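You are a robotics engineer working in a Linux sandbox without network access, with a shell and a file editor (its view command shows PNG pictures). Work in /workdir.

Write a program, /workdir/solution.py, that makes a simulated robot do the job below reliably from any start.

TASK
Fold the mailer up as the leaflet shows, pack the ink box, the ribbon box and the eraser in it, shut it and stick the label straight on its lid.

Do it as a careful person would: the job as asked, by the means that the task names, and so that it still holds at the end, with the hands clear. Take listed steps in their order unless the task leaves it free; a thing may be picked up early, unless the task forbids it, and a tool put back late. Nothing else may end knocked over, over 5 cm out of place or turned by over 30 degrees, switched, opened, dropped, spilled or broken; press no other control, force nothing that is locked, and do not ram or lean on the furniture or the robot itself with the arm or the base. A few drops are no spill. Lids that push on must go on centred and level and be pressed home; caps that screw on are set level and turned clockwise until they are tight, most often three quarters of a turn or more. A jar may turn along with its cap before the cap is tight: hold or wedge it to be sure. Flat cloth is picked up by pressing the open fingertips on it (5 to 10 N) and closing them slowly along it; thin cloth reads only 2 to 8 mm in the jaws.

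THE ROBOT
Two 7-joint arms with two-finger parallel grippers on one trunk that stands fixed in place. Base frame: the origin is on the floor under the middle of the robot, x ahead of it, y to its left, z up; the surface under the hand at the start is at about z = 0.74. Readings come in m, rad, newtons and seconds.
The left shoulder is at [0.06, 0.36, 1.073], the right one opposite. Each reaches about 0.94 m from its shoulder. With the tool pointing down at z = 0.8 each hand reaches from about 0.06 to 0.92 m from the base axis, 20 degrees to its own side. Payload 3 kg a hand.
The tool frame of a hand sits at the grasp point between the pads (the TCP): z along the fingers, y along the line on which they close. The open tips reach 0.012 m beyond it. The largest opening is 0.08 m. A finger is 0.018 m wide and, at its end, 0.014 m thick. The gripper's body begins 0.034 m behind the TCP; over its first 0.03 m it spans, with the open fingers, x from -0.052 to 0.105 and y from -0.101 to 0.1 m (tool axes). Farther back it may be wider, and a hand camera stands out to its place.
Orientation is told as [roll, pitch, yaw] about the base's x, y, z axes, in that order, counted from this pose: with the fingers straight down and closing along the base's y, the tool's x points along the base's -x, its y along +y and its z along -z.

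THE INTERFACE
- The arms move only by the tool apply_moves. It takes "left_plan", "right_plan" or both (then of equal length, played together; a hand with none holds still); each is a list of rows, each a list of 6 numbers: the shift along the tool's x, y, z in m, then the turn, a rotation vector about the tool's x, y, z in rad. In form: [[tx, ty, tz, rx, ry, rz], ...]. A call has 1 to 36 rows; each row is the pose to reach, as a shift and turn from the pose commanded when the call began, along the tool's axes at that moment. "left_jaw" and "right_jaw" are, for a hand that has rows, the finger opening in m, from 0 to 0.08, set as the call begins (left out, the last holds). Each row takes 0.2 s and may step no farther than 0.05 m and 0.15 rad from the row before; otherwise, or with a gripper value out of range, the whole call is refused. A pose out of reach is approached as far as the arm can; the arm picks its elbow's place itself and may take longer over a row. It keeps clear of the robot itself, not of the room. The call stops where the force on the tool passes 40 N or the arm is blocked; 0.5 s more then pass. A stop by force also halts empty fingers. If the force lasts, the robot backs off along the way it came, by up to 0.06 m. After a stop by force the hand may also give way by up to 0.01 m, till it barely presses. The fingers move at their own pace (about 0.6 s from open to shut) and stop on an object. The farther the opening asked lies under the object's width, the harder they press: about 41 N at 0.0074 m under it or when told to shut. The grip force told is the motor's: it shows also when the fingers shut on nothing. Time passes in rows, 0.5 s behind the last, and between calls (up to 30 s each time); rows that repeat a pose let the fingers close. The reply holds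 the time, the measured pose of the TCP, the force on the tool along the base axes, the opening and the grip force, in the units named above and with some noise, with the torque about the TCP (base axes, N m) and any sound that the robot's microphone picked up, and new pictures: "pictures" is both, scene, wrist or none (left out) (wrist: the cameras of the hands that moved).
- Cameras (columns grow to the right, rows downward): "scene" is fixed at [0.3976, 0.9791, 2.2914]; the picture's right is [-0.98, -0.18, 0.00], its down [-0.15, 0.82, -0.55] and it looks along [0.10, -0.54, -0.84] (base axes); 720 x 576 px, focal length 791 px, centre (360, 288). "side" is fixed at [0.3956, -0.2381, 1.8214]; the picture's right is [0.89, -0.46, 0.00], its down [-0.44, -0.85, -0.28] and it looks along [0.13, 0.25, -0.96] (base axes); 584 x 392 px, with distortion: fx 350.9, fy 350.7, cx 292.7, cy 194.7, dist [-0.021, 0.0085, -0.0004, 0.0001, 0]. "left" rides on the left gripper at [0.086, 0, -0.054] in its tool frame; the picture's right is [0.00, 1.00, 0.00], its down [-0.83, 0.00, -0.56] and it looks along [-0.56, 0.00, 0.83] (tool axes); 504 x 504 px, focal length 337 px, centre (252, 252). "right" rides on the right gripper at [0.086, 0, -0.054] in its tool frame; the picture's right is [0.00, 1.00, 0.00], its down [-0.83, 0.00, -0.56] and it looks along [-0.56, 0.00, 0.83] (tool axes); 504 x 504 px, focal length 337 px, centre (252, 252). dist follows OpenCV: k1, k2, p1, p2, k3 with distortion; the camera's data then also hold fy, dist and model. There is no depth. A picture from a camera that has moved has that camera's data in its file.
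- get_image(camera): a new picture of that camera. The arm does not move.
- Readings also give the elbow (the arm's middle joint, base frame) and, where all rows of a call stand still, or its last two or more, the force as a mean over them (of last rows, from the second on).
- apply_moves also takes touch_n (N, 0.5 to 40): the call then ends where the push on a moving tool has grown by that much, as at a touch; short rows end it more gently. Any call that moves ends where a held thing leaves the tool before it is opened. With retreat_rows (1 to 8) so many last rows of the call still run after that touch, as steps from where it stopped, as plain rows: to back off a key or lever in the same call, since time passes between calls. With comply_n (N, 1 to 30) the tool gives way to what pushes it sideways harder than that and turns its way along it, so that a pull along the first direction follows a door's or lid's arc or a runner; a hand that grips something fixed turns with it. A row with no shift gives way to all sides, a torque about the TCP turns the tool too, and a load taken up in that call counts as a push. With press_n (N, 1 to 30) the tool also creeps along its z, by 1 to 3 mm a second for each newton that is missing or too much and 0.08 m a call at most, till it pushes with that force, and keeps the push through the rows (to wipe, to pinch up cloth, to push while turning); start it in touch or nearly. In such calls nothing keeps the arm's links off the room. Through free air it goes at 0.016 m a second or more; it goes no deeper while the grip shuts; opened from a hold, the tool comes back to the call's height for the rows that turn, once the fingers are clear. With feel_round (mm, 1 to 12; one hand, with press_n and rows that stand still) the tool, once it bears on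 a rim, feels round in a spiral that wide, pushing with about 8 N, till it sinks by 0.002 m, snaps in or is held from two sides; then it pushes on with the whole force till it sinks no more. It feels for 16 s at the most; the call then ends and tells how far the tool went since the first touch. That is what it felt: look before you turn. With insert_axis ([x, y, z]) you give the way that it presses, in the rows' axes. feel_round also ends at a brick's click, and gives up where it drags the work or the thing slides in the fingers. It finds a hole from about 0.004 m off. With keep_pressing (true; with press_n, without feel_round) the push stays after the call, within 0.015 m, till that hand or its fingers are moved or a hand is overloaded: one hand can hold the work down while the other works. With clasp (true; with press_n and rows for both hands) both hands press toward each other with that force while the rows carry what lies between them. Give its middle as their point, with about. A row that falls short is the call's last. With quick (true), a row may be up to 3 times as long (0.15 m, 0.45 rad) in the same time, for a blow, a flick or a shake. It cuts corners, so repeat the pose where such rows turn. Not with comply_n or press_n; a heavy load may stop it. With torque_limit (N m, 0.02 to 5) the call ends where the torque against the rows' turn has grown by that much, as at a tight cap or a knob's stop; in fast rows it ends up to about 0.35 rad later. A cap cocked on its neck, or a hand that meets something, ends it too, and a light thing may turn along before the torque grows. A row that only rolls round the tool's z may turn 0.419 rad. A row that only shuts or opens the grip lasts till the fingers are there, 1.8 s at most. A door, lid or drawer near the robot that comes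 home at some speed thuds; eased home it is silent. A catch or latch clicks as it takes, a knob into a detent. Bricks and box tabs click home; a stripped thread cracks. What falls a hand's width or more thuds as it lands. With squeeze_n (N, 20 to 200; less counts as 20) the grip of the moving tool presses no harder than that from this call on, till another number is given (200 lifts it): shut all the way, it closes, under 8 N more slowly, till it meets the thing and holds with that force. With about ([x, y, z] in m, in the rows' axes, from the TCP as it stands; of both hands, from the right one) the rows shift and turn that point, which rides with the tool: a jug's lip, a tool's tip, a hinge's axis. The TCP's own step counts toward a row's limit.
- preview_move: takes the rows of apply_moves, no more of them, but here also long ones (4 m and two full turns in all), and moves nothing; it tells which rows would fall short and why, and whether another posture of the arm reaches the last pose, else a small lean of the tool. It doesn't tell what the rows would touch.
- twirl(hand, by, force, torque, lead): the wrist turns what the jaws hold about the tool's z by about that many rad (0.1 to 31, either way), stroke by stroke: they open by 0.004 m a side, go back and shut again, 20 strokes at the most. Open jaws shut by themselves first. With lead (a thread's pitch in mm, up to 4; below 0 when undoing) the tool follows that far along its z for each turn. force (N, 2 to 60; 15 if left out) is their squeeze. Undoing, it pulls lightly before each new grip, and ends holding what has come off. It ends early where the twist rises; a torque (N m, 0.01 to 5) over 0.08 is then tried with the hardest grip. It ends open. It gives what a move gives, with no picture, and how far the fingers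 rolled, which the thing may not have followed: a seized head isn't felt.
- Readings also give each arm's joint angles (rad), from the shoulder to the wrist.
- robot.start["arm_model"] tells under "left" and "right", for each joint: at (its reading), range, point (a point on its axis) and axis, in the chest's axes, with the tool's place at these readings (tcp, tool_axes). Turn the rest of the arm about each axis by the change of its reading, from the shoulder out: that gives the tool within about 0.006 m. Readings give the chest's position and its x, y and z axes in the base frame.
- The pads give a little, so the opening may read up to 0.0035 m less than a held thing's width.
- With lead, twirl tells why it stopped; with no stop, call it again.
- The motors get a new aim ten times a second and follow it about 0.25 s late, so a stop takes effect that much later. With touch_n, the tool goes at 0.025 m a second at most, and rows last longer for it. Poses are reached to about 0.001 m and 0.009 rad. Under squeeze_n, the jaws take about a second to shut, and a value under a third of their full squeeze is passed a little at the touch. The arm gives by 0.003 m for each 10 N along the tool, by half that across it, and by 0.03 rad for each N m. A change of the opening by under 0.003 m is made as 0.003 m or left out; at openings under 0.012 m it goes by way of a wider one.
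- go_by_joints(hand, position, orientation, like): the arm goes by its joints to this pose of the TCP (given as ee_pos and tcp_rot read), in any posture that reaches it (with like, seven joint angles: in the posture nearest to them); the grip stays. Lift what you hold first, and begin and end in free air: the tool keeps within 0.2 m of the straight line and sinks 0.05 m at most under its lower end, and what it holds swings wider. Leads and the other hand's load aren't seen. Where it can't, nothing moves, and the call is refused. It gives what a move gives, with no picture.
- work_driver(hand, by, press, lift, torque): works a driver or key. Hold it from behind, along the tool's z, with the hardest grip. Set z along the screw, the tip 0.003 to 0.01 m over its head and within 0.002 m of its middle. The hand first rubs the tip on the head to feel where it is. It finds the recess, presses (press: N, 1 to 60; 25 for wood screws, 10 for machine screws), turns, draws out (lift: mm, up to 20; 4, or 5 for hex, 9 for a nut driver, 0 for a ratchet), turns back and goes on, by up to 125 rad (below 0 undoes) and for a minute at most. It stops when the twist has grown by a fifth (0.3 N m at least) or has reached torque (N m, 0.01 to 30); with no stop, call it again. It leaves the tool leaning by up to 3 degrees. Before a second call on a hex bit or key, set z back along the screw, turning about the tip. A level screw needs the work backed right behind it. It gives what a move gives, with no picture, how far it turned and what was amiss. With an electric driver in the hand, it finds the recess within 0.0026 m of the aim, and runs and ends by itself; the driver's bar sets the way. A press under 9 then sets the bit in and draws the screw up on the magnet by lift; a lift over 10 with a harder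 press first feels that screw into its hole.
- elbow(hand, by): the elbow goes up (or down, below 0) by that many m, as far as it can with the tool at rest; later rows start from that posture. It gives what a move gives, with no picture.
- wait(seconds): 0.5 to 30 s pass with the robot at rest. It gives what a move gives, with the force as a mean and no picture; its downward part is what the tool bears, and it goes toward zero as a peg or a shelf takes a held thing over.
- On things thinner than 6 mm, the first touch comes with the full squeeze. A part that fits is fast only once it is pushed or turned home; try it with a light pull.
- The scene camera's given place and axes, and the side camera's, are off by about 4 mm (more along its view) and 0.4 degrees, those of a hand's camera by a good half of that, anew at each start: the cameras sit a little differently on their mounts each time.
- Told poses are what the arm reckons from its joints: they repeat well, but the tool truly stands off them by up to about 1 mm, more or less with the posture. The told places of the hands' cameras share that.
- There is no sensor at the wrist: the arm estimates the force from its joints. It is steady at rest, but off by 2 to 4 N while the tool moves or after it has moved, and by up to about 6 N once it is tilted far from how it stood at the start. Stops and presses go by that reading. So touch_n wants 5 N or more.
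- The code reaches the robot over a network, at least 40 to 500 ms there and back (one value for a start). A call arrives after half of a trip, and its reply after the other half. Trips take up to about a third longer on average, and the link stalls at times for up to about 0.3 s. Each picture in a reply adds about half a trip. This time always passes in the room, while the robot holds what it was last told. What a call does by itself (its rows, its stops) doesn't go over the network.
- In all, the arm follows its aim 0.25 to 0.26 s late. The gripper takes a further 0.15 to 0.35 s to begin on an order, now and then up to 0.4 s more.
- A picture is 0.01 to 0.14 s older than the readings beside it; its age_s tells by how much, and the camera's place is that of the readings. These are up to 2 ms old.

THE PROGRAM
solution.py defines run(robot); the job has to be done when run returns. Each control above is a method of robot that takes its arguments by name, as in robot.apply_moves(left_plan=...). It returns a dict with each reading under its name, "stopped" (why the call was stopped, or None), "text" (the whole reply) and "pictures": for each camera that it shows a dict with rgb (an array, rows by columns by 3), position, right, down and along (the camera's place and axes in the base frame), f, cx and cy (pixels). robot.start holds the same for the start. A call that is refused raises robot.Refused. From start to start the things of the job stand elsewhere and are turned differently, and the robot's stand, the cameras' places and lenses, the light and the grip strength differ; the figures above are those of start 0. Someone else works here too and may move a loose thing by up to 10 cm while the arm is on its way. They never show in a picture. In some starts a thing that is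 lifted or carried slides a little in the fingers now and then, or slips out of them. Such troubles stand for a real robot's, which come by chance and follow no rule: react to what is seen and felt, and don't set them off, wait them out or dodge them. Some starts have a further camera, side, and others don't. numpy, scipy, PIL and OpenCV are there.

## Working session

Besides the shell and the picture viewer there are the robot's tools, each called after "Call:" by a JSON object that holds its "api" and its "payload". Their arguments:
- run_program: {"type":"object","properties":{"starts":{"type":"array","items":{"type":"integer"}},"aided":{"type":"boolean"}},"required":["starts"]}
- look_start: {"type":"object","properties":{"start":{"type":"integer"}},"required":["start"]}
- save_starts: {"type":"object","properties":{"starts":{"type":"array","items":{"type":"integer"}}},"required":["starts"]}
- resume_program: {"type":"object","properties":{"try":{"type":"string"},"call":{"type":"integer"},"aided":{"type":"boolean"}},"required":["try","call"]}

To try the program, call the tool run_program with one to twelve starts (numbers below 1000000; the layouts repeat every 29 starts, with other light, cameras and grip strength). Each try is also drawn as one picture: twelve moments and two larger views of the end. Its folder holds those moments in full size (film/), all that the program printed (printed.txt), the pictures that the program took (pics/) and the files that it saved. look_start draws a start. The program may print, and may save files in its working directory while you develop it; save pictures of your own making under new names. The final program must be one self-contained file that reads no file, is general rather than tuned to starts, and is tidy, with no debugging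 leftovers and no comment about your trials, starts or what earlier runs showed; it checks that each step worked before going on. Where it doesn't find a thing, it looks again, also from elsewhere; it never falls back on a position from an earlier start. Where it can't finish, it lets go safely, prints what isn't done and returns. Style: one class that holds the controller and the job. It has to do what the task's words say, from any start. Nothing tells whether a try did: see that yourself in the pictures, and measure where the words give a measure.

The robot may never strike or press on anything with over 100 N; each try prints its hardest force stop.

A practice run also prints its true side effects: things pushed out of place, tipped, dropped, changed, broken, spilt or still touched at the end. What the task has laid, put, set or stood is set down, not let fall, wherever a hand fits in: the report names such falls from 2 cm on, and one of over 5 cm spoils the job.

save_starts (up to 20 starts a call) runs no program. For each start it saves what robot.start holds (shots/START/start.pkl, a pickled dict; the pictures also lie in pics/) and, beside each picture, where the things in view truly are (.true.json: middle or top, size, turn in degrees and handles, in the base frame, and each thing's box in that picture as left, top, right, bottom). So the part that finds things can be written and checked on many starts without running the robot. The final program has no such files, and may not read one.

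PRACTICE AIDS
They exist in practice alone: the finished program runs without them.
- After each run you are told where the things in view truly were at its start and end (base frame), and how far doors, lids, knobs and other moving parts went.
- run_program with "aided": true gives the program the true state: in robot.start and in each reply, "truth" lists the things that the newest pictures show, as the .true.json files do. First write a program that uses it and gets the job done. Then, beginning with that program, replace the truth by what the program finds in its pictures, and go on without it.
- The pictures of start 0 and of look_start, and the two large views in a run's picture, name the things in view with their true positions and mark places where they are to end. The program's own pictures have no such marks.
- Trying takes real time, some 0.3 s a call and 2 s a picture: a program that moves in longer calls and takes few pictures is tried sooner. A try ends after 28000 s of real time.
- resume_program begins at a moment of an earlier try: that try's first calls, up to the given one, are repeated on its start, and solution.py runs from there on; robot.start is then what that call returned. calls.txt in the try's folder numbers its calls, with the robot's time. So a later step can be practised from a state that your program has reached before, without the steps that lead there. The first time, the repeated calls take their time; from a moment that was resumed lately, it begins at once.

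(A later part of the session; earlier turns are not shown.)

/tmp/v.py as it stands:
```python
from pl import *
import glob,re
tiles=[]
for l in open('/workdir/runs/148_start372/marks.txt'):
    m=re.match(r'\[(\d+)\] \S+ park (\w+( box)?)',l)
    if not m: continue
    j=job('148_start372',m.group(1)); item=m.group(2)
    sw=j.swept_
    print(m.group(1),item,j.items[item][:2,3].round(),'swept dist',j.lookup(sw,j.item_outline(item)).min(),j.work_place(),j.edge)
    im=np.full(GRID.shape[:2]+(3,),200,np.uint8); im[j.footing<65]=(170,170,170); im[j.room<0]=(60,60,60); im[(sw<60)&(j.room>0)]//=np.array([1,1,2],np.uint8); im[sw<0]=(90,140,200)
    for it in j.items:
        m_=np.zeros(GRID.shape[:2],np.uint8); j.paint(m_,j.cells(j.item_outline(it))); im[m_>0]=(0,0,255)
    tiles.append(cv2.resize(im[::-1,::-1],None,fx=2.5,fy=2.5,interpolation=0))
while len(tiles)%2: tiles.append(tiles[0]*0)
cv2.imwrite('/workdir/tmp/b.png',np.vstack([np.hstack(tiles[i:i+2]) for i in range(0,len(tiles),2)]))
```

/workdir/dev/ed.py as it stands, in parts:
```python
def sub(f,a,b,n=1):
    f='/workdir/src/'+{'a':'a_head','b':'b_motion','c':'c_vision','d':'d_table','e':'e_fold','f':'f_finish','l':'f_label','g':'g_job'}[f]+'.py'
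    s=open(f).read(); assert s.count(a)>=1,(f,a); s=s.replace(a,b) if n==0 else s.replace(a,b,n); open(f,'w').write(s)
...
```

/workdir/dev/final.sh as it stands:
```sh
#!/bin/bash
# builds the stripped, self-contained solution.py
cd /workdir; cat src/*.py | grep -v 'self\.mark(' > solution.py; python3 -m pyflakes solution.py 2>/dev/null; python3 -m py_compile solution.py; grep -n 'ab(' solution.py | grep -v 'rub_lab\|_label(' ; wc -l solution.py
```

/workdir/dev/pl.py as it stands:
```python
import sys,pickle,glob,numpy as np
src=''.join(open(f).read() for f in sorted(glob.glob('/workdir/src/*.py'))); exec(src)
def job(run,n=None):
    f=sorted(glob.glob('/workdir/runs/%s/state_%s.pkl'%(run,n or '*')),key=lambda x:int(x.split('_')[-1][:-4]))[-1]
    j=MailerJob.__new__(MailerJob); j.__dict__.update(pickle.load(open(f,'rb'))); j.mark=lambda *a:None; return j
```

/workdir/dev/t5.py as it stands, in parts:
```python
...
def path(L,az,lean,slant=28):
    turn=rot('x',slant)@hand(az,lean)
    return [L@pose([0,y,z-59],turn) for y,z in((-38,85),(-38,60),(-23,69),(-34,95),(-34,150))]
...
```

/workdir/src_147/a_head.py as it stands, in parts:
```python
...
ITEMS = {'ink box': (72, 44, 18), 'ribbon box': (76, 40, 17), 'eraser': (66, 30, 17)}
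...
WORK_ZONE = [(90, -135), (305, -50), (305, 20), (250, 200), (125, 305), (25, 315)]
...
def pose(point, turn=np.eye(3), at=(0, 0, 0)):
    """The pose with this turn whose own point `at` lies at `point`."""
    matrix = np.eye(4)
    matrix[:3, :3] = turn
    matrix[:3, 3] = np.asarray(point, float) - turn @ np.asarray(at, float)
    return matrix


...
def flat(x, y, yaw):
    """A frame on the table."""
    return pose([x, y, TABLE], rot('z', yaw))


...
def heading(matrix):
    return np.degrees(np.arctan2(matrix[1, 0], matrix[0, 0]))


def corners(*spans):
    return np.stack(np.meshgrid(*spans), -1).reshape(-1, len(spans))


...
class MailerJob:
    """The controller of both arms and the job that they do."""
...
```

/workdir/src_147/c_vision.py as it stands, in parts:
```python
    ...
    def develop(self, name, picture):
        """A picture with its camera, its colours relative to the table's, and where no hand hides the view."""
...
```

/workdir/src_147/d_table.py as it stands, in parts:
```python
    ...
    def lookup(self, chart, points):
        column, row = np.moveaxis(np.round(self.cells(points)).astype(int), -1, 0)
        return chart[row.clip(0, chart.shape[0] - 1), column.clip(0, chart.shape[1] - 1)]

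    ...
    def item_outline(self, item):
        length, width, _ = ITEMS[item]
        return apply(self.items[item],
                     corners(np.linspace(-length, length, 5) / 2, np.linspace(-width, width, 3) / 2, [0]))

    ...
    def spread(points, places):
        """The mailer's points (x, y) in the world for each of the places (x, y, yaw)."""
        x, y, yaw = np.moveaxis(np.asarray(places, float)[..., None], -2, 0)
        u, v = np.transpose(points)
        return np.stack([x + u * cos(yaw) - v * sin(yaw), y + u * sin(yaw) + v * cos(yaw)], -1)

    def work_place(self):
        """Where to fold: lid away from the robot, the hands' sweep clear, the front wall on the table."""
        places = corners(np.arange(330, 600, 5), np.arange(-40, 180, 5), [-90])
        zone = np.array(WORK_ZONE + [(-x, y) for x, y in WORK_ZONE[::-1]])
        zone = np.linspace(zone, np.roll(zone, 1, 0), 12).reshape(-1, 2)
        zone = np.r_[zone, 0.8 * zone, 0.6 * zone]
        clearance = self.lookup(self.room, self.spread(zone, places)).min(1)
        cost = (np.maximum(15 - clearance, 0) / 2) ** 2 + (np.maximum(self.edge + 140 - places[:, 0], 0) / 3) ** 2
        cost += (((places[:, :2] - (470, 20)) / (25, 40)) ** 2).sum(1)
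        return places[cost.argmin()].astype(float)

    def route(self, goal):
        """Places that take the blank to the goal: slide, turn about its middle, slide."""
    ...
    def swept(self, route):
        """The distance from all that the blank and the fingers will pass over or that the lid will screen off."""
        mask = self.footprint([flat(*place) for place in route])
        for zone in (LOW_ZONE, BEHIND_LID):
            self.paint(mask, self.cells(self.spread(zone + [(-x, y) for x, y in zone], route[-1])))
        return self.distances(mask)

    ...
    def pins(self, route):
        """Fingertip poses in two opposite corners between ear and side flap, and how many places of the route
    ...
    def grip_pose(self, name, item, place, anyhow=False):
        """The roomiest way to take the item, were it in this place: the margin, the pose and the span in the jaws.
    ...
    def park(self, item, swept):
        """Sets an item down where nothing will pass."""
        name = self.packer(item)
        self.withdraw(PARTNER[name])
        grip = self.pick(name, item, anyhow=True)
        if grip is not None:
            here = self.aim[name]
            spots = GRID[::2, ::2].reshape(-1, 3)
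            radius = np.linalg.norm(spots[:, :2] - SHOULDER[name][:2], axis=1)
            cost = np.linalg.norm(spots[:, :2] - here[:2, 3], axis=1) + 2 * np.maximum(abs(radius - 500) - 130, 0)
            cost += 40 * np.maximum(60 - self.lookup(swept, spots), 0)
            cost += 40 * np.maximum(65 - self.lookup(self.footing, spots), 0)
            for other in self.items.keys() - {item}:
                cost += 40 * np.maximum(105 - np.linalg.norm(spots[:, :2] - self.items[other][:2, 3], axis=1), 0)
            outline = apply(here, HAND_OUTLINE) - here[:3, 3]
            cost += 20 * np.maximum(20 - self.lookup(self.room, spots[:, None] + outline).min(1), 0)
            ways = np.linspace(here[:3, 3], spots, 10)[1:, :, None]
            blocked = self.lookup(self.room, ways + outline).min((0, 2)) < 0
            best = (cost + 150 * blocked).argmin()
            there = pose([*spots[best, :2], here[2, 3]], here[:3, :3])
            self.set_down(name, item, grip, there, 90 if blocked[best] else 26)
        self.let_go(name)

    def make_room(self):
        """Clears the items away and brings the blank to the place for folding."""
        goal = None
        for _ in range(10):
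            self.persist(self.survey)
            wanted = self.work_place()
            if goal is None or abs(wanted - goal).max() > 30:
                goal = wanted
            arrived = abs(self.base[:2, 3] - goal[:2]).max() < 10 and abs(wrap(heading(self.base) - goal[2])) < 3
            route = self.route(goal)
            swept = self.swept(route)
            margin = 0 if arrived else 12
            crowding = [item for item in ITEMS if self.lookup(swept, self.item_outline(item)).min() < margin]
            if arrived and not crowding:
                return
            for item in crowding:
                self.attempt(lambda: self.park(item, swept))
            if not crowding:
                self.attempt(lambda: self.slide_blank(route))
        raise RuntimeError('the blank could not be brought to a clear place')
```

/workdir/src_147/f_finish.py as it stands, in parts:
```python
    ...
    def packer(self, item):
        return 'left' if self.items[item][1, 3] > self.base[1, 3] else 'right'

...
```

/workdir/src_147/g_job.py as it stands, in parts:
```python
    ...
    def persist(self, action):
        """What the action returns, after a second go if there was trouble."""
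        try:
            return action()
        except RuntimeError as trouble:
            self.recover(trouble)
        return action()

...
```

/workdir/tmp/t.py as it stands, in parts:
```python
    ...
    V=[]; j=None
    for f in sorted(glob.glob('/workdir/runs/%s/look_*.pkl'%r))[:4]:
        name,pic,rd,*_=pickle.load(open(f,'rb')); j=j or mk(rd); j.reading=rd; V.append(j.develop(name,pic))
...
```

View /workdir/tmp/b.png

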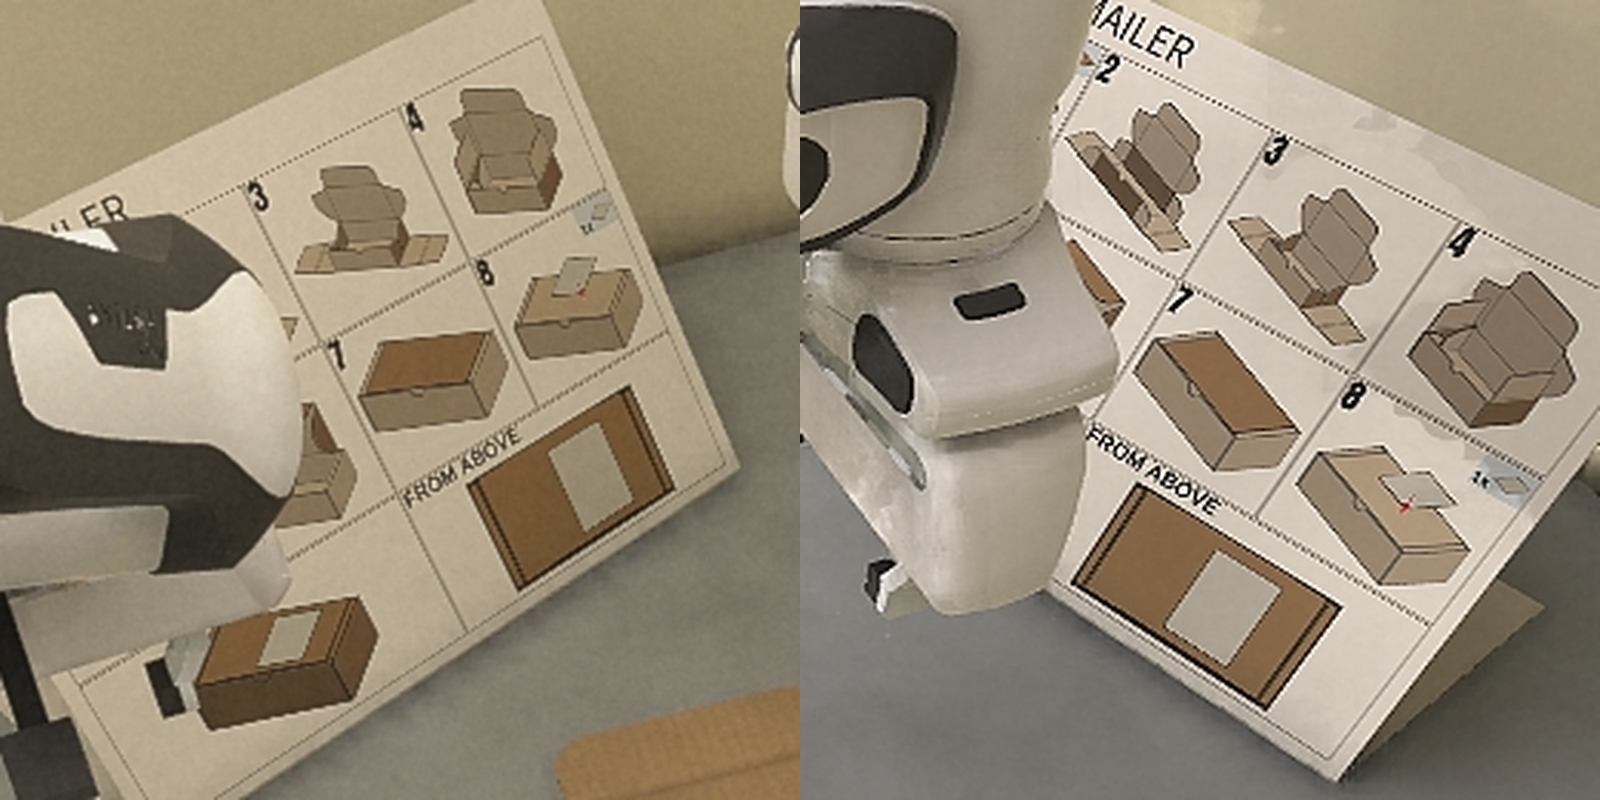

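```bash
cd /workdir/dev; echo $PYTHONPATH; cp /tmp/v.py v372.py; python3 v372.py
```

```text
10 ink box [365. 187.] swept dist -134.82947 [360.  30. -90.] 195.0
21 ribbon box [521. 139.] swept dist -111.968994 [360.  30. -90.] 195.0
43 ink box [448. 184.] swept dist -137.84497 [365.  65. -90.] 195.0
56 ribbon box [558. 254.] swept dist -30.0 [365.  65. -90.] 195.0
```

View /workdir/tmp/b.png

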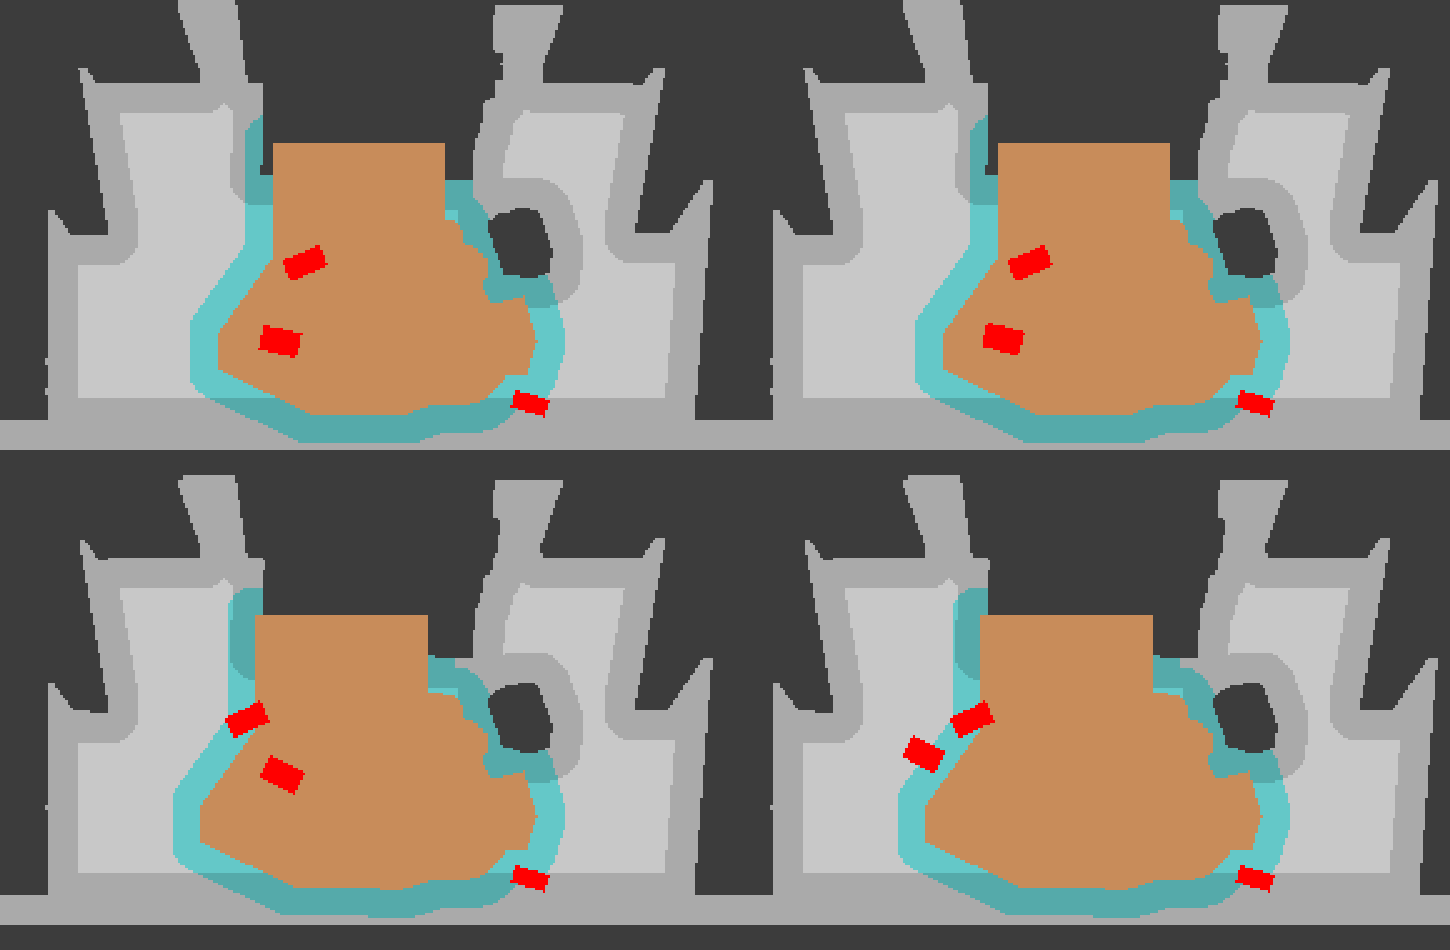

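```bash
cd /workdir/dev; cat > v372.py <<'E'
from pl import *
for n in (10,43,78,99,122,142,162):
    j=job('148_start372',n)
    places = corners(np.arange(330, 600, 5), np.arange(-40, 180, 5), [-90])
    zone = np.array(WORK_ZONE + [(-x, y) for x, y in WORK_ZONE[::-1]])
    zone = np.linspace(zone, np.roll(zone, 1, 0), 12).reshape(-1, 2)
    zone = np.r_[zone, 0.8 * zone, 0.6 * zone]
    clearance = j.lookup(j.room, j.spread(zone, places)).min(1)
    cost = (np.maximum(15 - clearance, 0) / 2) ** 2 + (np.maximum(j.edge + 140 - places[:, 0], 0) / 3) ** 2
    cost += (((places[:, :2] - (470, 20)) / (25, 40)) ** 2).sum(1)
    c=lambda x,y: cost[(places[:,0]==x)&(places[:,1]==y)][0].round(1)
    print(n,j.base[:2,3].round(),round(heading(j.base)),j.work_place(),cost.min().round(1),c(360,30),c(365,65),c(365,30))
j=job('148_start372',67); j.room=job('148_start372',78).room
j=job('148_start372',78)
j.items['ribbon box'][:2,3]=(591,288)
sw=j.swept(j.route(np.array([365,65,-90.])))
print(j.lookup(sw,j.item_outline('ribbon box')).min(), j.lookup(sw,j.items['ribbon box'][:3,3]))
m,t,s=j.grip_pose('left','ribbon box',j.items['ribbon box'],True); print(t[:2,3],j.lookup(sw,t[:3,3]),ITEMS)
E
python3 v372.py
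```

```text
10 [ 349. -109.] -73 [360.  30. -90.] 19.4 19.4 22.9 24.0
43 [ 349. -109.] -73 [365.  65. -90.] 19.2 19.4 19.2 24.0
78 [ 349. -109.] -73 [365.  65. -90.] 19.2 19.4 19.2 24.0
99 [ 348. -107.] -77 [365.  60. -90.] 18.6 19.4 18.9 24.0
122 [361.  15.] -77 [360.  35. -90.] 19.5 19.7 25.2 24.0
142 [365.  62.] -90 [365.  55. -90.] 18.4 19.4 18.9 24.0
162 [366.  29.] -90 [365.  40. -90.] 17.9 19.4 18.9 21.7
10.0 55.0
[591. 288.] 55.0 {'ink box': (72, 44, 18), 'ribbon box': (76, 40, 17), 'eraser': (66, 30, 17)}
```

```bash
cd /workdir/dev; cat > e1.py <<'E'
from ed import *
sub('d_table',"""            cost += 40 * np.maximum(60 - self.lookup(swept, spots), 0)
""","""            sides = self.item_outline(item) - here[:3, 3]
            cost += 40 * np.maximum(28 - self.lookup(swept, spots[:, None] + sides).min(1), 0)
""")
sub('d_table','''    def work_place(self):
        """Where to fold: lid away from the robot, the hands' sweep clear, the front wall on the table."""
''','''    def work_place(self, former):
        """Where to fold: lid away from the robot, the hands' sweep clear, the front wall on the table.
        The `former` choice holds unless another is far from it and clearly better."""
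''')
sub('d_table','''        return places[cost.argmin()].astype(float)
''','''        best = places[(cost - 8 * (places == former).all(1)).argmin()].astype(float)
        return best if former is None or abs(best - former).max() > 30 else former
''')
sub('d_table','''        for _ in range(10):
            self.persist(self.survey)
            wanted = self.work_place()
            if goal is None or abs(wanted - goal).max() > 30:
                goal = wanted
''','''        for _ in range(14):
            self.persist(self.survey)
            goal = self.work_place(goal)
''')
E
cat ed.py; python3 e1.py; cd ..; diff -r src src_147; for r in runs/1[2-4]*_start*; do f=$(ls $r/look_0[01]*_right.pkl 2>/dev/null | head -2 | wc -l); [ $f = 2 ] && echo -n "$(basename $r) "; done; nproc
```

```text
def sub(f,a,b,n=1):
    f='/workdir/src/'+{'a':'a_head','b':'b_motion','c':'c_vision','d':'d_table','e':'e_fold','f':'f_finish','l':'f_label','g':'g_job'}[f]+'.py'
    s=open(f).read(); assert s.count(a)>=1,(f,a); s=s.replace(a,b) if n==0 else s.replace(a,b,n); open(f,'w').write(s)
def redef(f,name,new):
    "replaces a whole method"
    import re
    f='/workdir/src/'+{'a':'a_head','b':'b_motion','c':'c_vision','d':'d_table','e':'e_fold','f':'f_finish','l':'f_label','g':'g_job'}[f]+'.py'
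    s=open(f).read(); m=re.search(r'(    @staticmethod\n)?    def %s\(.*?(?=\n    @static|\n    def |\n    # ---|\n\n\ndef |\Z)'%name,s,re.S); assert m,name
    s=s[:m.start()]+(new.strip('\n')+'\n' if new else '')+s[m.end()+(0 if new else 1):]; open(f,'w').write(s)
121_start120 121_start121 128_start121 128_start130 128_start138 128_start140 128_start142 128_start145 128_start147 128_start149 128_start150 128_start171 128_start179 128_start208 129_start135 129_start138 129_start139 129_start140 129_start152 129_start167 129_start169 129_start176 129_start178 133_start291 133_start292 133_start293 133_start294 133_start295 133_start296 133_start312 133_start314 133_start316 133_start317 133_start321 133_start324 143_start320 143_start322 143_start323 143_start325 143_start333 143_start341 143_start342 143_start343 143_start345 143_start346 143_start350 143_start353 146_start322 146_start346 146_start356 146_start360 146_start362 146_start363 148_start372 2Traceback (most recent call last):
  File "/workdir/dev/e1.py", line 2, in <module>
    sub('d_table',"""            cost += 40 * np.maximum(60 - self.lookup(swept, spots), 0)
    ~~~^^^^^^^^^^^^^^^^^^^^^^^^^^^^^^^^^^^^^^^^^^^^^^^^^^^^^^^^^^^^^^^^^^^^^^^^^^^^^^^^^^^^
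    ""","""            sides = self.item_outline(item) - here[:3, 3]
    ^^^^^^^^^^^^^^^^^^^^^^^^^^^^^^^^^^^^^^^^^^^^^^^^^^^^^^^^^^^^^^^^
                cost += 40 * np.maximum(28 - self.lookup(swept, spots[:, None] + sides).min(1), 0)
                ^^^^^^^^^^^^^^^^^^^^^^^^^^^^^^^^^^^^^^^^^^^^^^^^^^^^^^^^^^^^^^^^^^^^^^^^^^^^^^^^^^
    """)
    ^^^^
  File "/workdir/dev/ed.py", line 2, in sub
    f='/workdir/src/'+{'a':'a_head','b':'b_motion','c':'c_vision','d':'d_table','e':'e_fold','f':'f_finish','l':'f_label','g':'g_job'}[f]+'.py'
                      ~~~~~~~~~~~~~~~~~~~~~~~~~~~~~~~~~~~~~~~~~~~~~~~~~~~~~~~~~~~~~~~~~~~~~~~~~~~~~~~~~~~~~~~~~~~~~~~~~~~~~~~~~~~~~~~~^^^
KeyError: 'd_table'
```

```bash
cd /workdir/dev; sed -i "s/sub('d_table'/sub('d'/" e1.py; python3 e1.py; cd ..; diff -r src src_147 | head -50
cat > dev/plan_sim.py <<'E'
# offline check of make_room on saved first surveys, with noisy item positions
import sys,pickle,glob,os,numpy as np
SRC=sys.argv[1]
exec(''.join(open(f).read() for f in sorted(glob.glob('/workdir/%s/*.py'%SRC))))
class R: pass
class Sim(MailerJob):
    def mark(s,*a): pass
    def withdraw(s,*a): pass
    def let_go(s,*a): pass
    def recover(s,t): s.log.append('!'+str(t)[:12])
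    def survey(s):
        s.n+=1; s.base=pose([*s.rng.normal(0,1.5,2),0])@s.tb
        s.items={k:pose([*s.bias[k]+s.rng.normal(0,1,2),0])@v for k,v in s.true.items()}
    def pick(s,name,item,anyhow=False):
        s.items[item]=s.true[item]; m,t,_=s.grip_pose(name,item,s.items[item],anyhow); s.aim[name]=t
        return np.linalg.inv(s.items[item])@t
    def set_down(s,name,item,grip,there,lift):
        s.true[item]=s.items[item]=there@np.linalg.inv(grip); s.log.append(item[0])
    def slide_blank(s,route):
        c,p=s.pins(route)
        if not c: raise RuntimeError('no room')
        s.tb=flat(*route[c-1]); s.log.append('S')
def load(run):
    cache='/workdir/tmp/sv_%s.pkl'%run
    if os.path.exists(cache): return pickle.load(open(cache,'rb'))
    F=sorted(glob.glob('/workdir/runs/%s/look_*.pkl'%run))[:4]; j=None; V=[]
    for f in F:
        name,pic,reading,_,_=pickle.load(open(f,'rb'))
        if j is None: r=R(); r.start=reading; j=MailerJob(r); j.mark=lambda *a:None
        j.reading=reading; V.append(j.develop(name,pic))
    j.overview=lambda shift:V; j.survey()
    S={k:v for k,v in j.__dict__.items() if k not in('robot','overview','mark')}; pickle.dump(S,open(cache,'wb')); return S
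seen=set()
for d in sorted(glob.glob('/workdir/runs/1[2-4]*_start*'),reverse=True):
    run=os.path.basename(d); lay=int(run.split('start')[1])%29
    F=sorted(glob.glob(d+'/look_0[01]*_right.pkl'))
    if len(F)<2 or lay in seen or lay%2!=int(sys.argv[2]): continue
    try: S=load(run)
    except Exception as e: print(run,'skip',repr(e)[:60]); continue
    seen.add(lay); out=[]
    for seed in range(2):
        j=Sim.__new__(Sim); j.__dict__.update(pickle.loads(pickle.dumps(S))); j.rng=np.random.default_rng(seed); j.log=[]; j.n=0
        j.tb=j.base; j.true=dict(j.items); j.bias={k:j.rng.uniform(-6,6,2) for k in ITEMS}
        try: j.make_room(); ok=''
        except RuntimeError as e: ok=' FAIL'
        out.append('%d:%s%s'%(j.n,''.join(j.log),ok))
    print(lay,run,out,j.base[:2,3].round(),{k[0]:(v[:2,3].round().tolist(),round(j.grip_pose(j.packer(k),k,v)[0])) for k,v in j.true.items()},flush=True)
E
cd dev; (timeout 560 python3 plan_sim.py src 0 > /tmp/p0.txt 2>&1 &  timeout 560 python3 plan_sim.py src 1 > /tmp/p1.txt 2>&1; wait); cat /tmp/p0.txt /tmp/p1.txt
```

```text
diff -r src/d_table.py src_147/d_table.py
117,119c117,118
<     def work_place(self, former):
<         """Where to fold: lid away from the robot, the hands' sweep clear, the front wall on the table.
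<         The `former` choice holds unless another is far from it and clearly better."""
---
>     def work_place(self):
>         """Where to fold: lid away from the robot, the hands' sweep clear, the front wall on the table."""
127,128c126
<         best = places[(cost - 8 * (places == former).all(1)).argmin()].astype(float)
<         return best if former is None or abs(best - former).max() > 30 else former
---
>         return places[cost.argmin()].astype(float)
332,333c330
<             sides = self.item_outline(item) - here[:3, 3]
<             cost += 40 * np.maximum(28 - self.lookup(swept, spots[:, None] + sides).min(1), 0)
---
>             cost += 40 * np.maximum(60 - self.lookup(swept, spots), 0)
349c346
<         for _ in range(14):
---
>         for _ in range(10):
351c348,350
<             goal = self.work_place(goal)
---
>             wanted = self.work_place()
>             if goal is None or abs(wanted - goal).max() > 30:
>                 goal = wanted
24 148_start372 ['3:irS', '4:irSS'] [363.  28.] {'i': ([460.0, 340.0], 12), 'r': ([550.0, 280.0], 20), 'e': ([241.0, -312.0], -82)}
14 146_start362 ['4:irSS', '4:irSS'] [443. 138.] {'i': ([580.0, 420.0], 20), 'r': ([410.0, 500.0], 20), 'e': ([430.0, -218.0], 20)}
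12 146_start360 ['5:irSSS', '6:rSiSS'] [465.  89.] {'i': ([450.0, 430.0], 20), 'r': ([580.0, 390.0], 20), 'e': ([402.0, -231.0], 20)}
8 146_start356 ['4:ireSS', '4:ireSS'] [453.  88.] {'i': ([420.0, 440.0], 20), 'r': ([650.0, 340.0], 20), 'e': ([420.0, -260.0], 20)}
2 143_start350 ['5:erSS', '4:eSS'] [363.  78.] {'i': ([424.0, 415.0], 20), 'r': ([543.0, 337.0], 20), 'e': ([520.0, -190.0], 18)}
26 143_start345 ['3:irS', '3:irS'] [402. 177.] {'i': ([520.0, 470.0], 20), 'r': ([620.0, 410.0], 20), 'e': ([343.0, -233.0], 20)}
22 143_start341 ['3:irS', '3:irS'] [432.  22.] {'i': ([430.0, 370.0], 20), 'r': ([580.0, 280.0], 20), 'e': ([283.0, -266.0], -25)}
6 143_start325 ['3:rS', '3:rS'] [467.  67.] {'i': ([675.0, 278.0], 20), 'r': ([600.0, 360.0], 13), 'e': ([393.0, -412.0], 20)}
4 143_start323 ['4:ireSS', '4:ireSS'] [373.  -2.] {'i': ([430.0, 340.0], 20), 'r': ([560.0, 230.0], 20), 'e': ([570.0, -250.0], 20)}
0 128_start145 ['3:rS', '3:rS'] [482.  52.] {'i': ([533.0, 396.0], 20), 'r': ([690.0, 290.0], 20), 'e': ([527.0, -415.0], 20)}
15 146_start363 ['4:ireSS', '4:ireSS'] [488.  18.] {'i': ([510.0, 350.0], 20), 'r': ([610.0, 310.0], 20), 'e': ([540.0, -310.0], 20)}
27 146_start346 ['3:ieS', '4:ieS'] [378. 103.] {'i': ([470.0, 420.0], 20), 'r': ([597.0, 357.0], 20), 'e': ([350.0, -240.0], 20)}
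3 146_start322 ['3:irS', '3:irS'] [532. 152.] {'i': ([450.0, 480.0], 20), 'r': ([650.0, 430.0], 20), 'e': ([466.0, -358.0], 20)}
5 143_start353 ['3:irS', '3:irS'] [372. 152.] {'i': ([600.0, 390.0], 20), 'r': ([480.0, 440.0], 20), 'e': ([377.0, -292.0], 20)}
23 143_start342 ['4:irSS', '4:irSS'] [458. 148.] {'i': ([530.0, 480.0], 20), 'r': ([410.0, 500.0], 20), 'e': ([439.0, -187.0], -5)}
1 143_start320 ['3:rS', '3:rS'] [372.  57.] {'i': ([597.0, 283.0], 20), 'r': ([440.0, 360.0], 20), 'e': ([382.0, -315.0], 20)}
7 129_start152 ['3:ieS', '3:ieS'] [377.  27.] {'i': ([420.0, 374.0], 20), 'r': ([570.0, 287.0], 20), 'e': ([300.0, -310.0], -33)}
19 129_start135 ['3:irS', '3:irS'] [482.  22.] {'i': ([520.0, 350.0], 20), 'r': ([620.0, 290.0], 20), 'e': ([514.0, -450.0], -5)}
```

```bash
cd /workdir; dev/final.sh; awk 'length>120' solution.py | head -3; cp solution.py dev/final_149.py
```

```text
1769 solution.py
```

Call:
{"api": "run_program", "payload": {"starts": [401,378,379,380,381,382,383,384,385,386,387,388]}}

```text
start 401: the program ran to its end; ended at 1269 s after 594 calls; force stops 0; side effects: none; picture: runs/149_start401/film.png
truly, at the start (base frame, m): mailer middle [0.348, -0.107, 0.741], turned -74.0 degrees; ink box middle [0.369, 0.189, 0.749], turned 75.0 degrees; mailer inside top [0.352, -0.106, 0.743], turned -74.0 degrees; ribbon box middle [0.52, 0.144, 0.748], turned 113.0 degrees; eraser middle [0.239, -0.312, 0.748], turned 71.0 degrees; label middle [0.518, -0.308, 0.799], turned -70.0 degrees; mailer left lid wing middle [0.472, 0.036, 0.741], turned to 0.0 degrees (shut 90.0, open 0.0); mailer right inner wall middle [0.4, -0.284, 0.741], turned to -0.0 degrees (shut 90.0, open 0.0); mailer left back ear middle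 [0.392, 0.023, 0.741], turned to 0.0 degrees (shut 90.0, open 0.0); mailer tuck flap middle [0.572, -0.042, 0.741], turned to -0.0 degrees (shut 90.0, open 0.0); leaflet middle [0.782, 0.008, 0.873], turned -92.0 degrees; label feeder middle [0.553, -0.296, 0.775], turned -70.0 degrees; mailer right wall top middle [0.391, -0.254, 0.741], turned to -0.0 degrees (shut 90.0, open 0.0); mailer lid middle [0.501, -0.062, 0.741], turned to -0.0 degrees (shut 90.0, open 0.0); mailer right outer wall middle [0.383, -0.224, 0.741], turned to -0.0 degrees (shut 90.0, open 0.0); mailer right front ear middle [0.304, -0.237, 0.741], turned to -0.0 degrees (shut 90.0, open 0.0)
truly, at the end (base frame, m): mailer middle [0.385, 0.083, 0.741], turned -87.0 degrees; ink box middle [0.388, 0.123, 0.752], turned -177.0 degrees; mailer inside top [0.389, 0.083, 0.743], turned -87.0 degrees; ribbon box middle [0.39, 0.038, 0.751], turned -177.0 degrees; eraser middle [0.391, 0.078, 0.751], turned 4.0 degrees; label middle [0.386, 0.063, 0.798], turned -86.0 degrees; label feeder middle [0.553, -0.296, 0.775], turned -70.0 degrees; mailer left wall top middle [0.38, 0.173, 0.799], turned to 87.3 degrees (shut 90.0, open 0.0); mailer left back ear middle [0.408, 0.175, 0.768], turned to 89.4 degrees (shut 90.0, open 0.0); mailer left outer wall middle [0.379, 0.176, 0.77], turned to 89.5 degrees (shut 90.0, open 0.0); mailer left inner wall middle [0.38, 0.169, 0.771], turned to 92.0 degrees (shut 90.0, open 0.0); mailer left lid wing middle [0.381, 0.16, 0.776], turned to 103.3 degrees (shut 90.0, open 0.0); mailer left front ear middle [0.35, 0.171, 0.769], turned to 89.4 degrees (shut 90.0, open 0.0)
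truly, parts that move: mailer left lid wing turns from 90 (shut) to 0 (open) degrees: 0 at the start, 0 to 172 on the way, 103.3 at the end; mailer right inner wall turns from 90 (shut) to 0 (open) degrees: -0 at the start, -0.1 to 154.5 on the way, 91.8 at the end; mailer left back ear turns from 90 (shut) to 0 (open) degrees: 0 at the start, -0.1 to 148.6 on the way, 89.4 at the end; mailer tuck flap turns from 90 (shut) to 0 (open) degrees: -0 at the start, -2.5 to 113.7 on the way, 88 at the end; mailer right wall top turns from 90 (shut) to 0 (open) degrees: -0 at the start, -0.5 to 90.1 on the way, 87.4 at the end; mailer lid turns from 90 (shut) to 0 (open) degrees: -0 at the start, -57.3 to 91.5 on the way, 91.5 at the end; mailer right outer wall turns from 90 (shut) to 0 (open) degrees: -0 at the start, -0 to 90.5 on the way, 89.5 at the end; mailer right front ear turns from 90 (shut) to 0 (open) degrees: -0 at the start, -33.8 to 147.5 on the way, 89.4 at the end
done

start 378: the program ran to its end; ended at 1216 s after 547 calls; force stops 0; side effects: none; picture: runs/149_start378/film.png
truly, at the start (base frame, m): mailer middle [0.391, -0.034, 0.741], turned -96.0 degrees; ink box middle [0.596, 0.282, 0.749], turned -81.0 degrees; mailer inside top [0.395, -0.034, 0.743], turned -96.0 degrees; ribbon box middle [0.394, 0.29, 0.748], turned 144.0 degrees; eraser middle [0.387, -0.313, 0.748], turned 104.0 degrees; label middle [0.531, -0.258, 0.799], turned -121.0 degrees; label feeder middle [0.563, -0.277, 0.775], turned -121.0 degrees; mailer right lid wing middle [0.538, -0.153, 0.741], turned to 0.0 degrees (shut 90.0, open 0.0); mailer right back ear middle [0.457, -0.154, 0.741], turned to 0.0 degrees (shut 90.0, open 0.0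); mailer lid middle [0.549, -0.051, 0.741], turned to -0.0 degrees (shut 90.0, open 0.0); mailer tuck flap middle [0.623, -0.058, 0.741], turned to -0.0 degrees (shut 90.0, open 0.0); mailer right wall top middle [0.375, -0.187, 0.741], turned to -0.0 degrees (shut 90.0, open 0.0); mailer right outer wall middle [0.378, -0.155, 0.741], turned to -0.0 degrees (shut 90.0, open 0.0); mailer back wall middle [0.471, -0.042, 0.741], turned to -0.0 degrees (shut 90.0, open 0.0); mailer right inner wall middle [0.372, -0.218, 0.741], turned to -0.0 degrees (shut 90.0, open 0.0); mailer right front ear middle [0.301, -0.137, 0.741], turned to -0.0 degrees (shut 90.0, open 0.0)
truly, at the end (base frame, m): mailer middle [0.397, 0.079, 0.741], turned -86.0 degrees; ink box middle [0.398, 0.121, 0.752], turned 4.0 degrees; mailer inside top [0.401, 0.079, 0.743], turned -86.0 degrees; ribbon box middle [0.402, 0.038, 0.751], turned -177.0 degrees; eraser middle [0.404, 0.077, 0.751], turned 3.0 degrees; label middle [0.398, 0.059, 0.798], turned -86.0 degrees; label feeder middle [0.564, -0.277, 0.775], turned -121.0 degrees; mailer left wall top middle [0.391, 0.169, 0.799], turned to 87.8 degrees (shut 90.0, open 0.0); mailer left back ear middle [0.42, 0.171, 0.768], turned to 89.4 degrees (shut 90.0, open 0.0); mailer left outer wall middle [0.391, 0.172, 0.77], turned to 89.5 degrees (shut 90.0, open 0.0); mailer left inner wall middle [0.391, 0.165, 0.771], turned to 91.5 degrees (shut 90.0, open 0.0); mailer left lid wing middle [0.393, 0.156, 0.776], turned to 103.2 degrees (shut 90.0, open 0.0); mailer left front ear middle [0.362, 0.167, 0.769], turned to 89.4 degrees (shut 90.0, open 0.0)
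truly, parts that move: mailer right lid wing turns from 90 (shut) to 0 (open) degrees: 0 at the start, -0.4 to 172 on the way, 98.4 at the end; mailer right back ear turns from 90 (shut) to 0 (open) degrees: 0 at the start, -0.6 to 144.6 on the way, 89.4 at the end; mailer lid turns from 90 (shut) to 0 (open) degrees: -0 at the start, -57.8 to 91.5 on the way, 91.5 at the end; mailer tuck flap turns from 90 (shut) to 0 (open) degrees: -0 at the start, -2.4 to 112.6 on the way, 88 at the end; mailer right wall top turns from 90 (shut) to 0 (open) degrees: -0 at the start, -1.6 to 90 on the way, 87.1 at the end; mailer right outer wall turns from 90 (shut) to 0 (open) degrees: -0 at the start, -0.1 to 90.5 on the way, 89.5 at the end; mailer back wall turns from 90 (shut) to 0 (open) degrees: -0 at the start, -0 to 91.2 on the way, 91.2 at the end; mailer right inner wall turns from 90 (shut) to 0 (open) degrees: -0 at the start, -0.1 to 154.5 on the way, 92.2 at the end
done

start 379: the program ran to its end; ended at 1536 s after 607 calls; force stops 0; side effects: none; picture: runs/149_start379/film.png
truly, at the start (base frame, m): mailer middle [0.476, 0.051, 0.741], turned 28.0 degrees; ink box middle [0.423, 0.411, 0.749], turned -11.0 degrees; mailer inside top [0.474, 0.054, 0.743], turned 28.0 degrees; ribbon box middle [0.545, 0.335, 0.748], turned 27.0 degrees; eraser middle [0.308, -0.219, 0.748], turned -180.0 degrees; label middle [0.375, -0.295, 0.799], turned -88.0 degrees; mailer right lid wing middle [0.491, 0.239, 0.741], turned to 0.0 degrees (shut 90.0, open 0.0); mailer lid middle [0.4, 0.19, 0.741], turned to -0.0 degrees (shut 90.0, open 0.0); mailer right back ear middle [0.537, 0.173, 0.741], turned to 0.0 degrees (shut 90.0, open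 0.0); mailer tuck flap middle [0.365, 0.256, 0.741], turned to -0.0 degrees (shut 90.0, open 0.0); mailer back wall middle [0.438, 0.121, 0.741], turned to -0.0 degrees (shut 90.0, open 0.0); mailer right outer wall middle [0.583, 0.109, 0.741], turned to -0.0 degrees (shut 90.0, open 0.0); mailer right wall top middle [0.611, 0.124, 0.741], turned to -0.0 degrees (shut 90.0, open 0.0); mailer right inner wall middle [0.638, 0.139, 0.741], turned to -0.0 degrees (shut 90.0, open 0.0); mailer left lid wing middle [0.31, 0.142, 0.741], turned to 0.0 degrees (shut 90.0, open 0.0); label feeder middle [0.413, -0.294, 0.775], turned -88.0 degrees
truly, at the end (base frame, m): mailer middle [0.388, 0.094, 0.741], turned -86.0 degrees; ink box middle [0.388, 0.135, 0.752], turned 4.0 degrees; mailer inside top [0.392, 0.094, 0.743], turned -86.0 degrees; eraser middle [0.394, 0.089, 0.751], turned -176.0 degrees; label middle [0.39, 0.073, 0.798], turned -86.0 degrees; label feeder middle [0.413, -0.294, 0.775], turned -88.0 degrees; mailer left wall top middle [0.382, 0.184, 0.799], turned to 88.1 degrees (shut 90.0, open 0.0); mailer left back ear middle [0.41, 0.186, 0.768], turned to 89.4 degrees (shut 90.0, open 0.0); mailer left outer wall middle [0.382, 0.187, 0.77], turned to 89.5 degrees (shut 90.0, open 0.0); mailer left inner wall middle [0.382, 0.18, 0.771], turned to 91.2 degrees (shut 90.0, open 0.0); mailer left lid wing middle [0.384, 0.171, 0.776], turned to 103.2 degrees (shut 90.0, open 0.0); mailer left front ear middle [0.353, 0.182, 0.769], turned to 89.4 degrees (shut 90.0, open 0.0)
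truly, parts that move: mailer right lid wing turns from 90 (shut) to 0 (open) degrees: 0 at the start, -0.3 to 172 on the way, 94.5 at the end; mailer lid turns from 90 (shut) to 0 (open) degrees: -0 at the start, -58.4 to 91.5 on the way, 91.5 at the end; mailer right back ear turns from 90 (shut) to 0 (open) degrees: 0 at the start, -0.7 to 146.9 on the way, 89.4 at the end; mailer tuck flap turns from 90 (shut) to 0 (open) degrees: -0 at the start, -2.7 to 113.2 on the way, 88 at the end; mailer back wall turns from 90 (shut) to 0 (open) degrees: -0 at the start, -0 to 91.3 on the way, 91.2 at the end; mailer right outer wall turns from 90 (shut) to 0 (open) degrees: -0 at the start, -0 to 90.5 on the way, 89.5 at the end; mailer right wall top turns from 90 (shut) to 0 (open) degrees: -0 at the start, -1.6 to 89.9 on the way, 87 at the end; mailer right inner wall turns from 90 (shut) to 0 (open) degrees: -0 at the start, -0.1 to 154.6 on the way, 92.3 at the end
done

start 380: the program ran to its end; ended at 1226 s after 584 calls; force stops 1, the hardest at 40 N; side effects: none; picture: runs/149_start380/film.png
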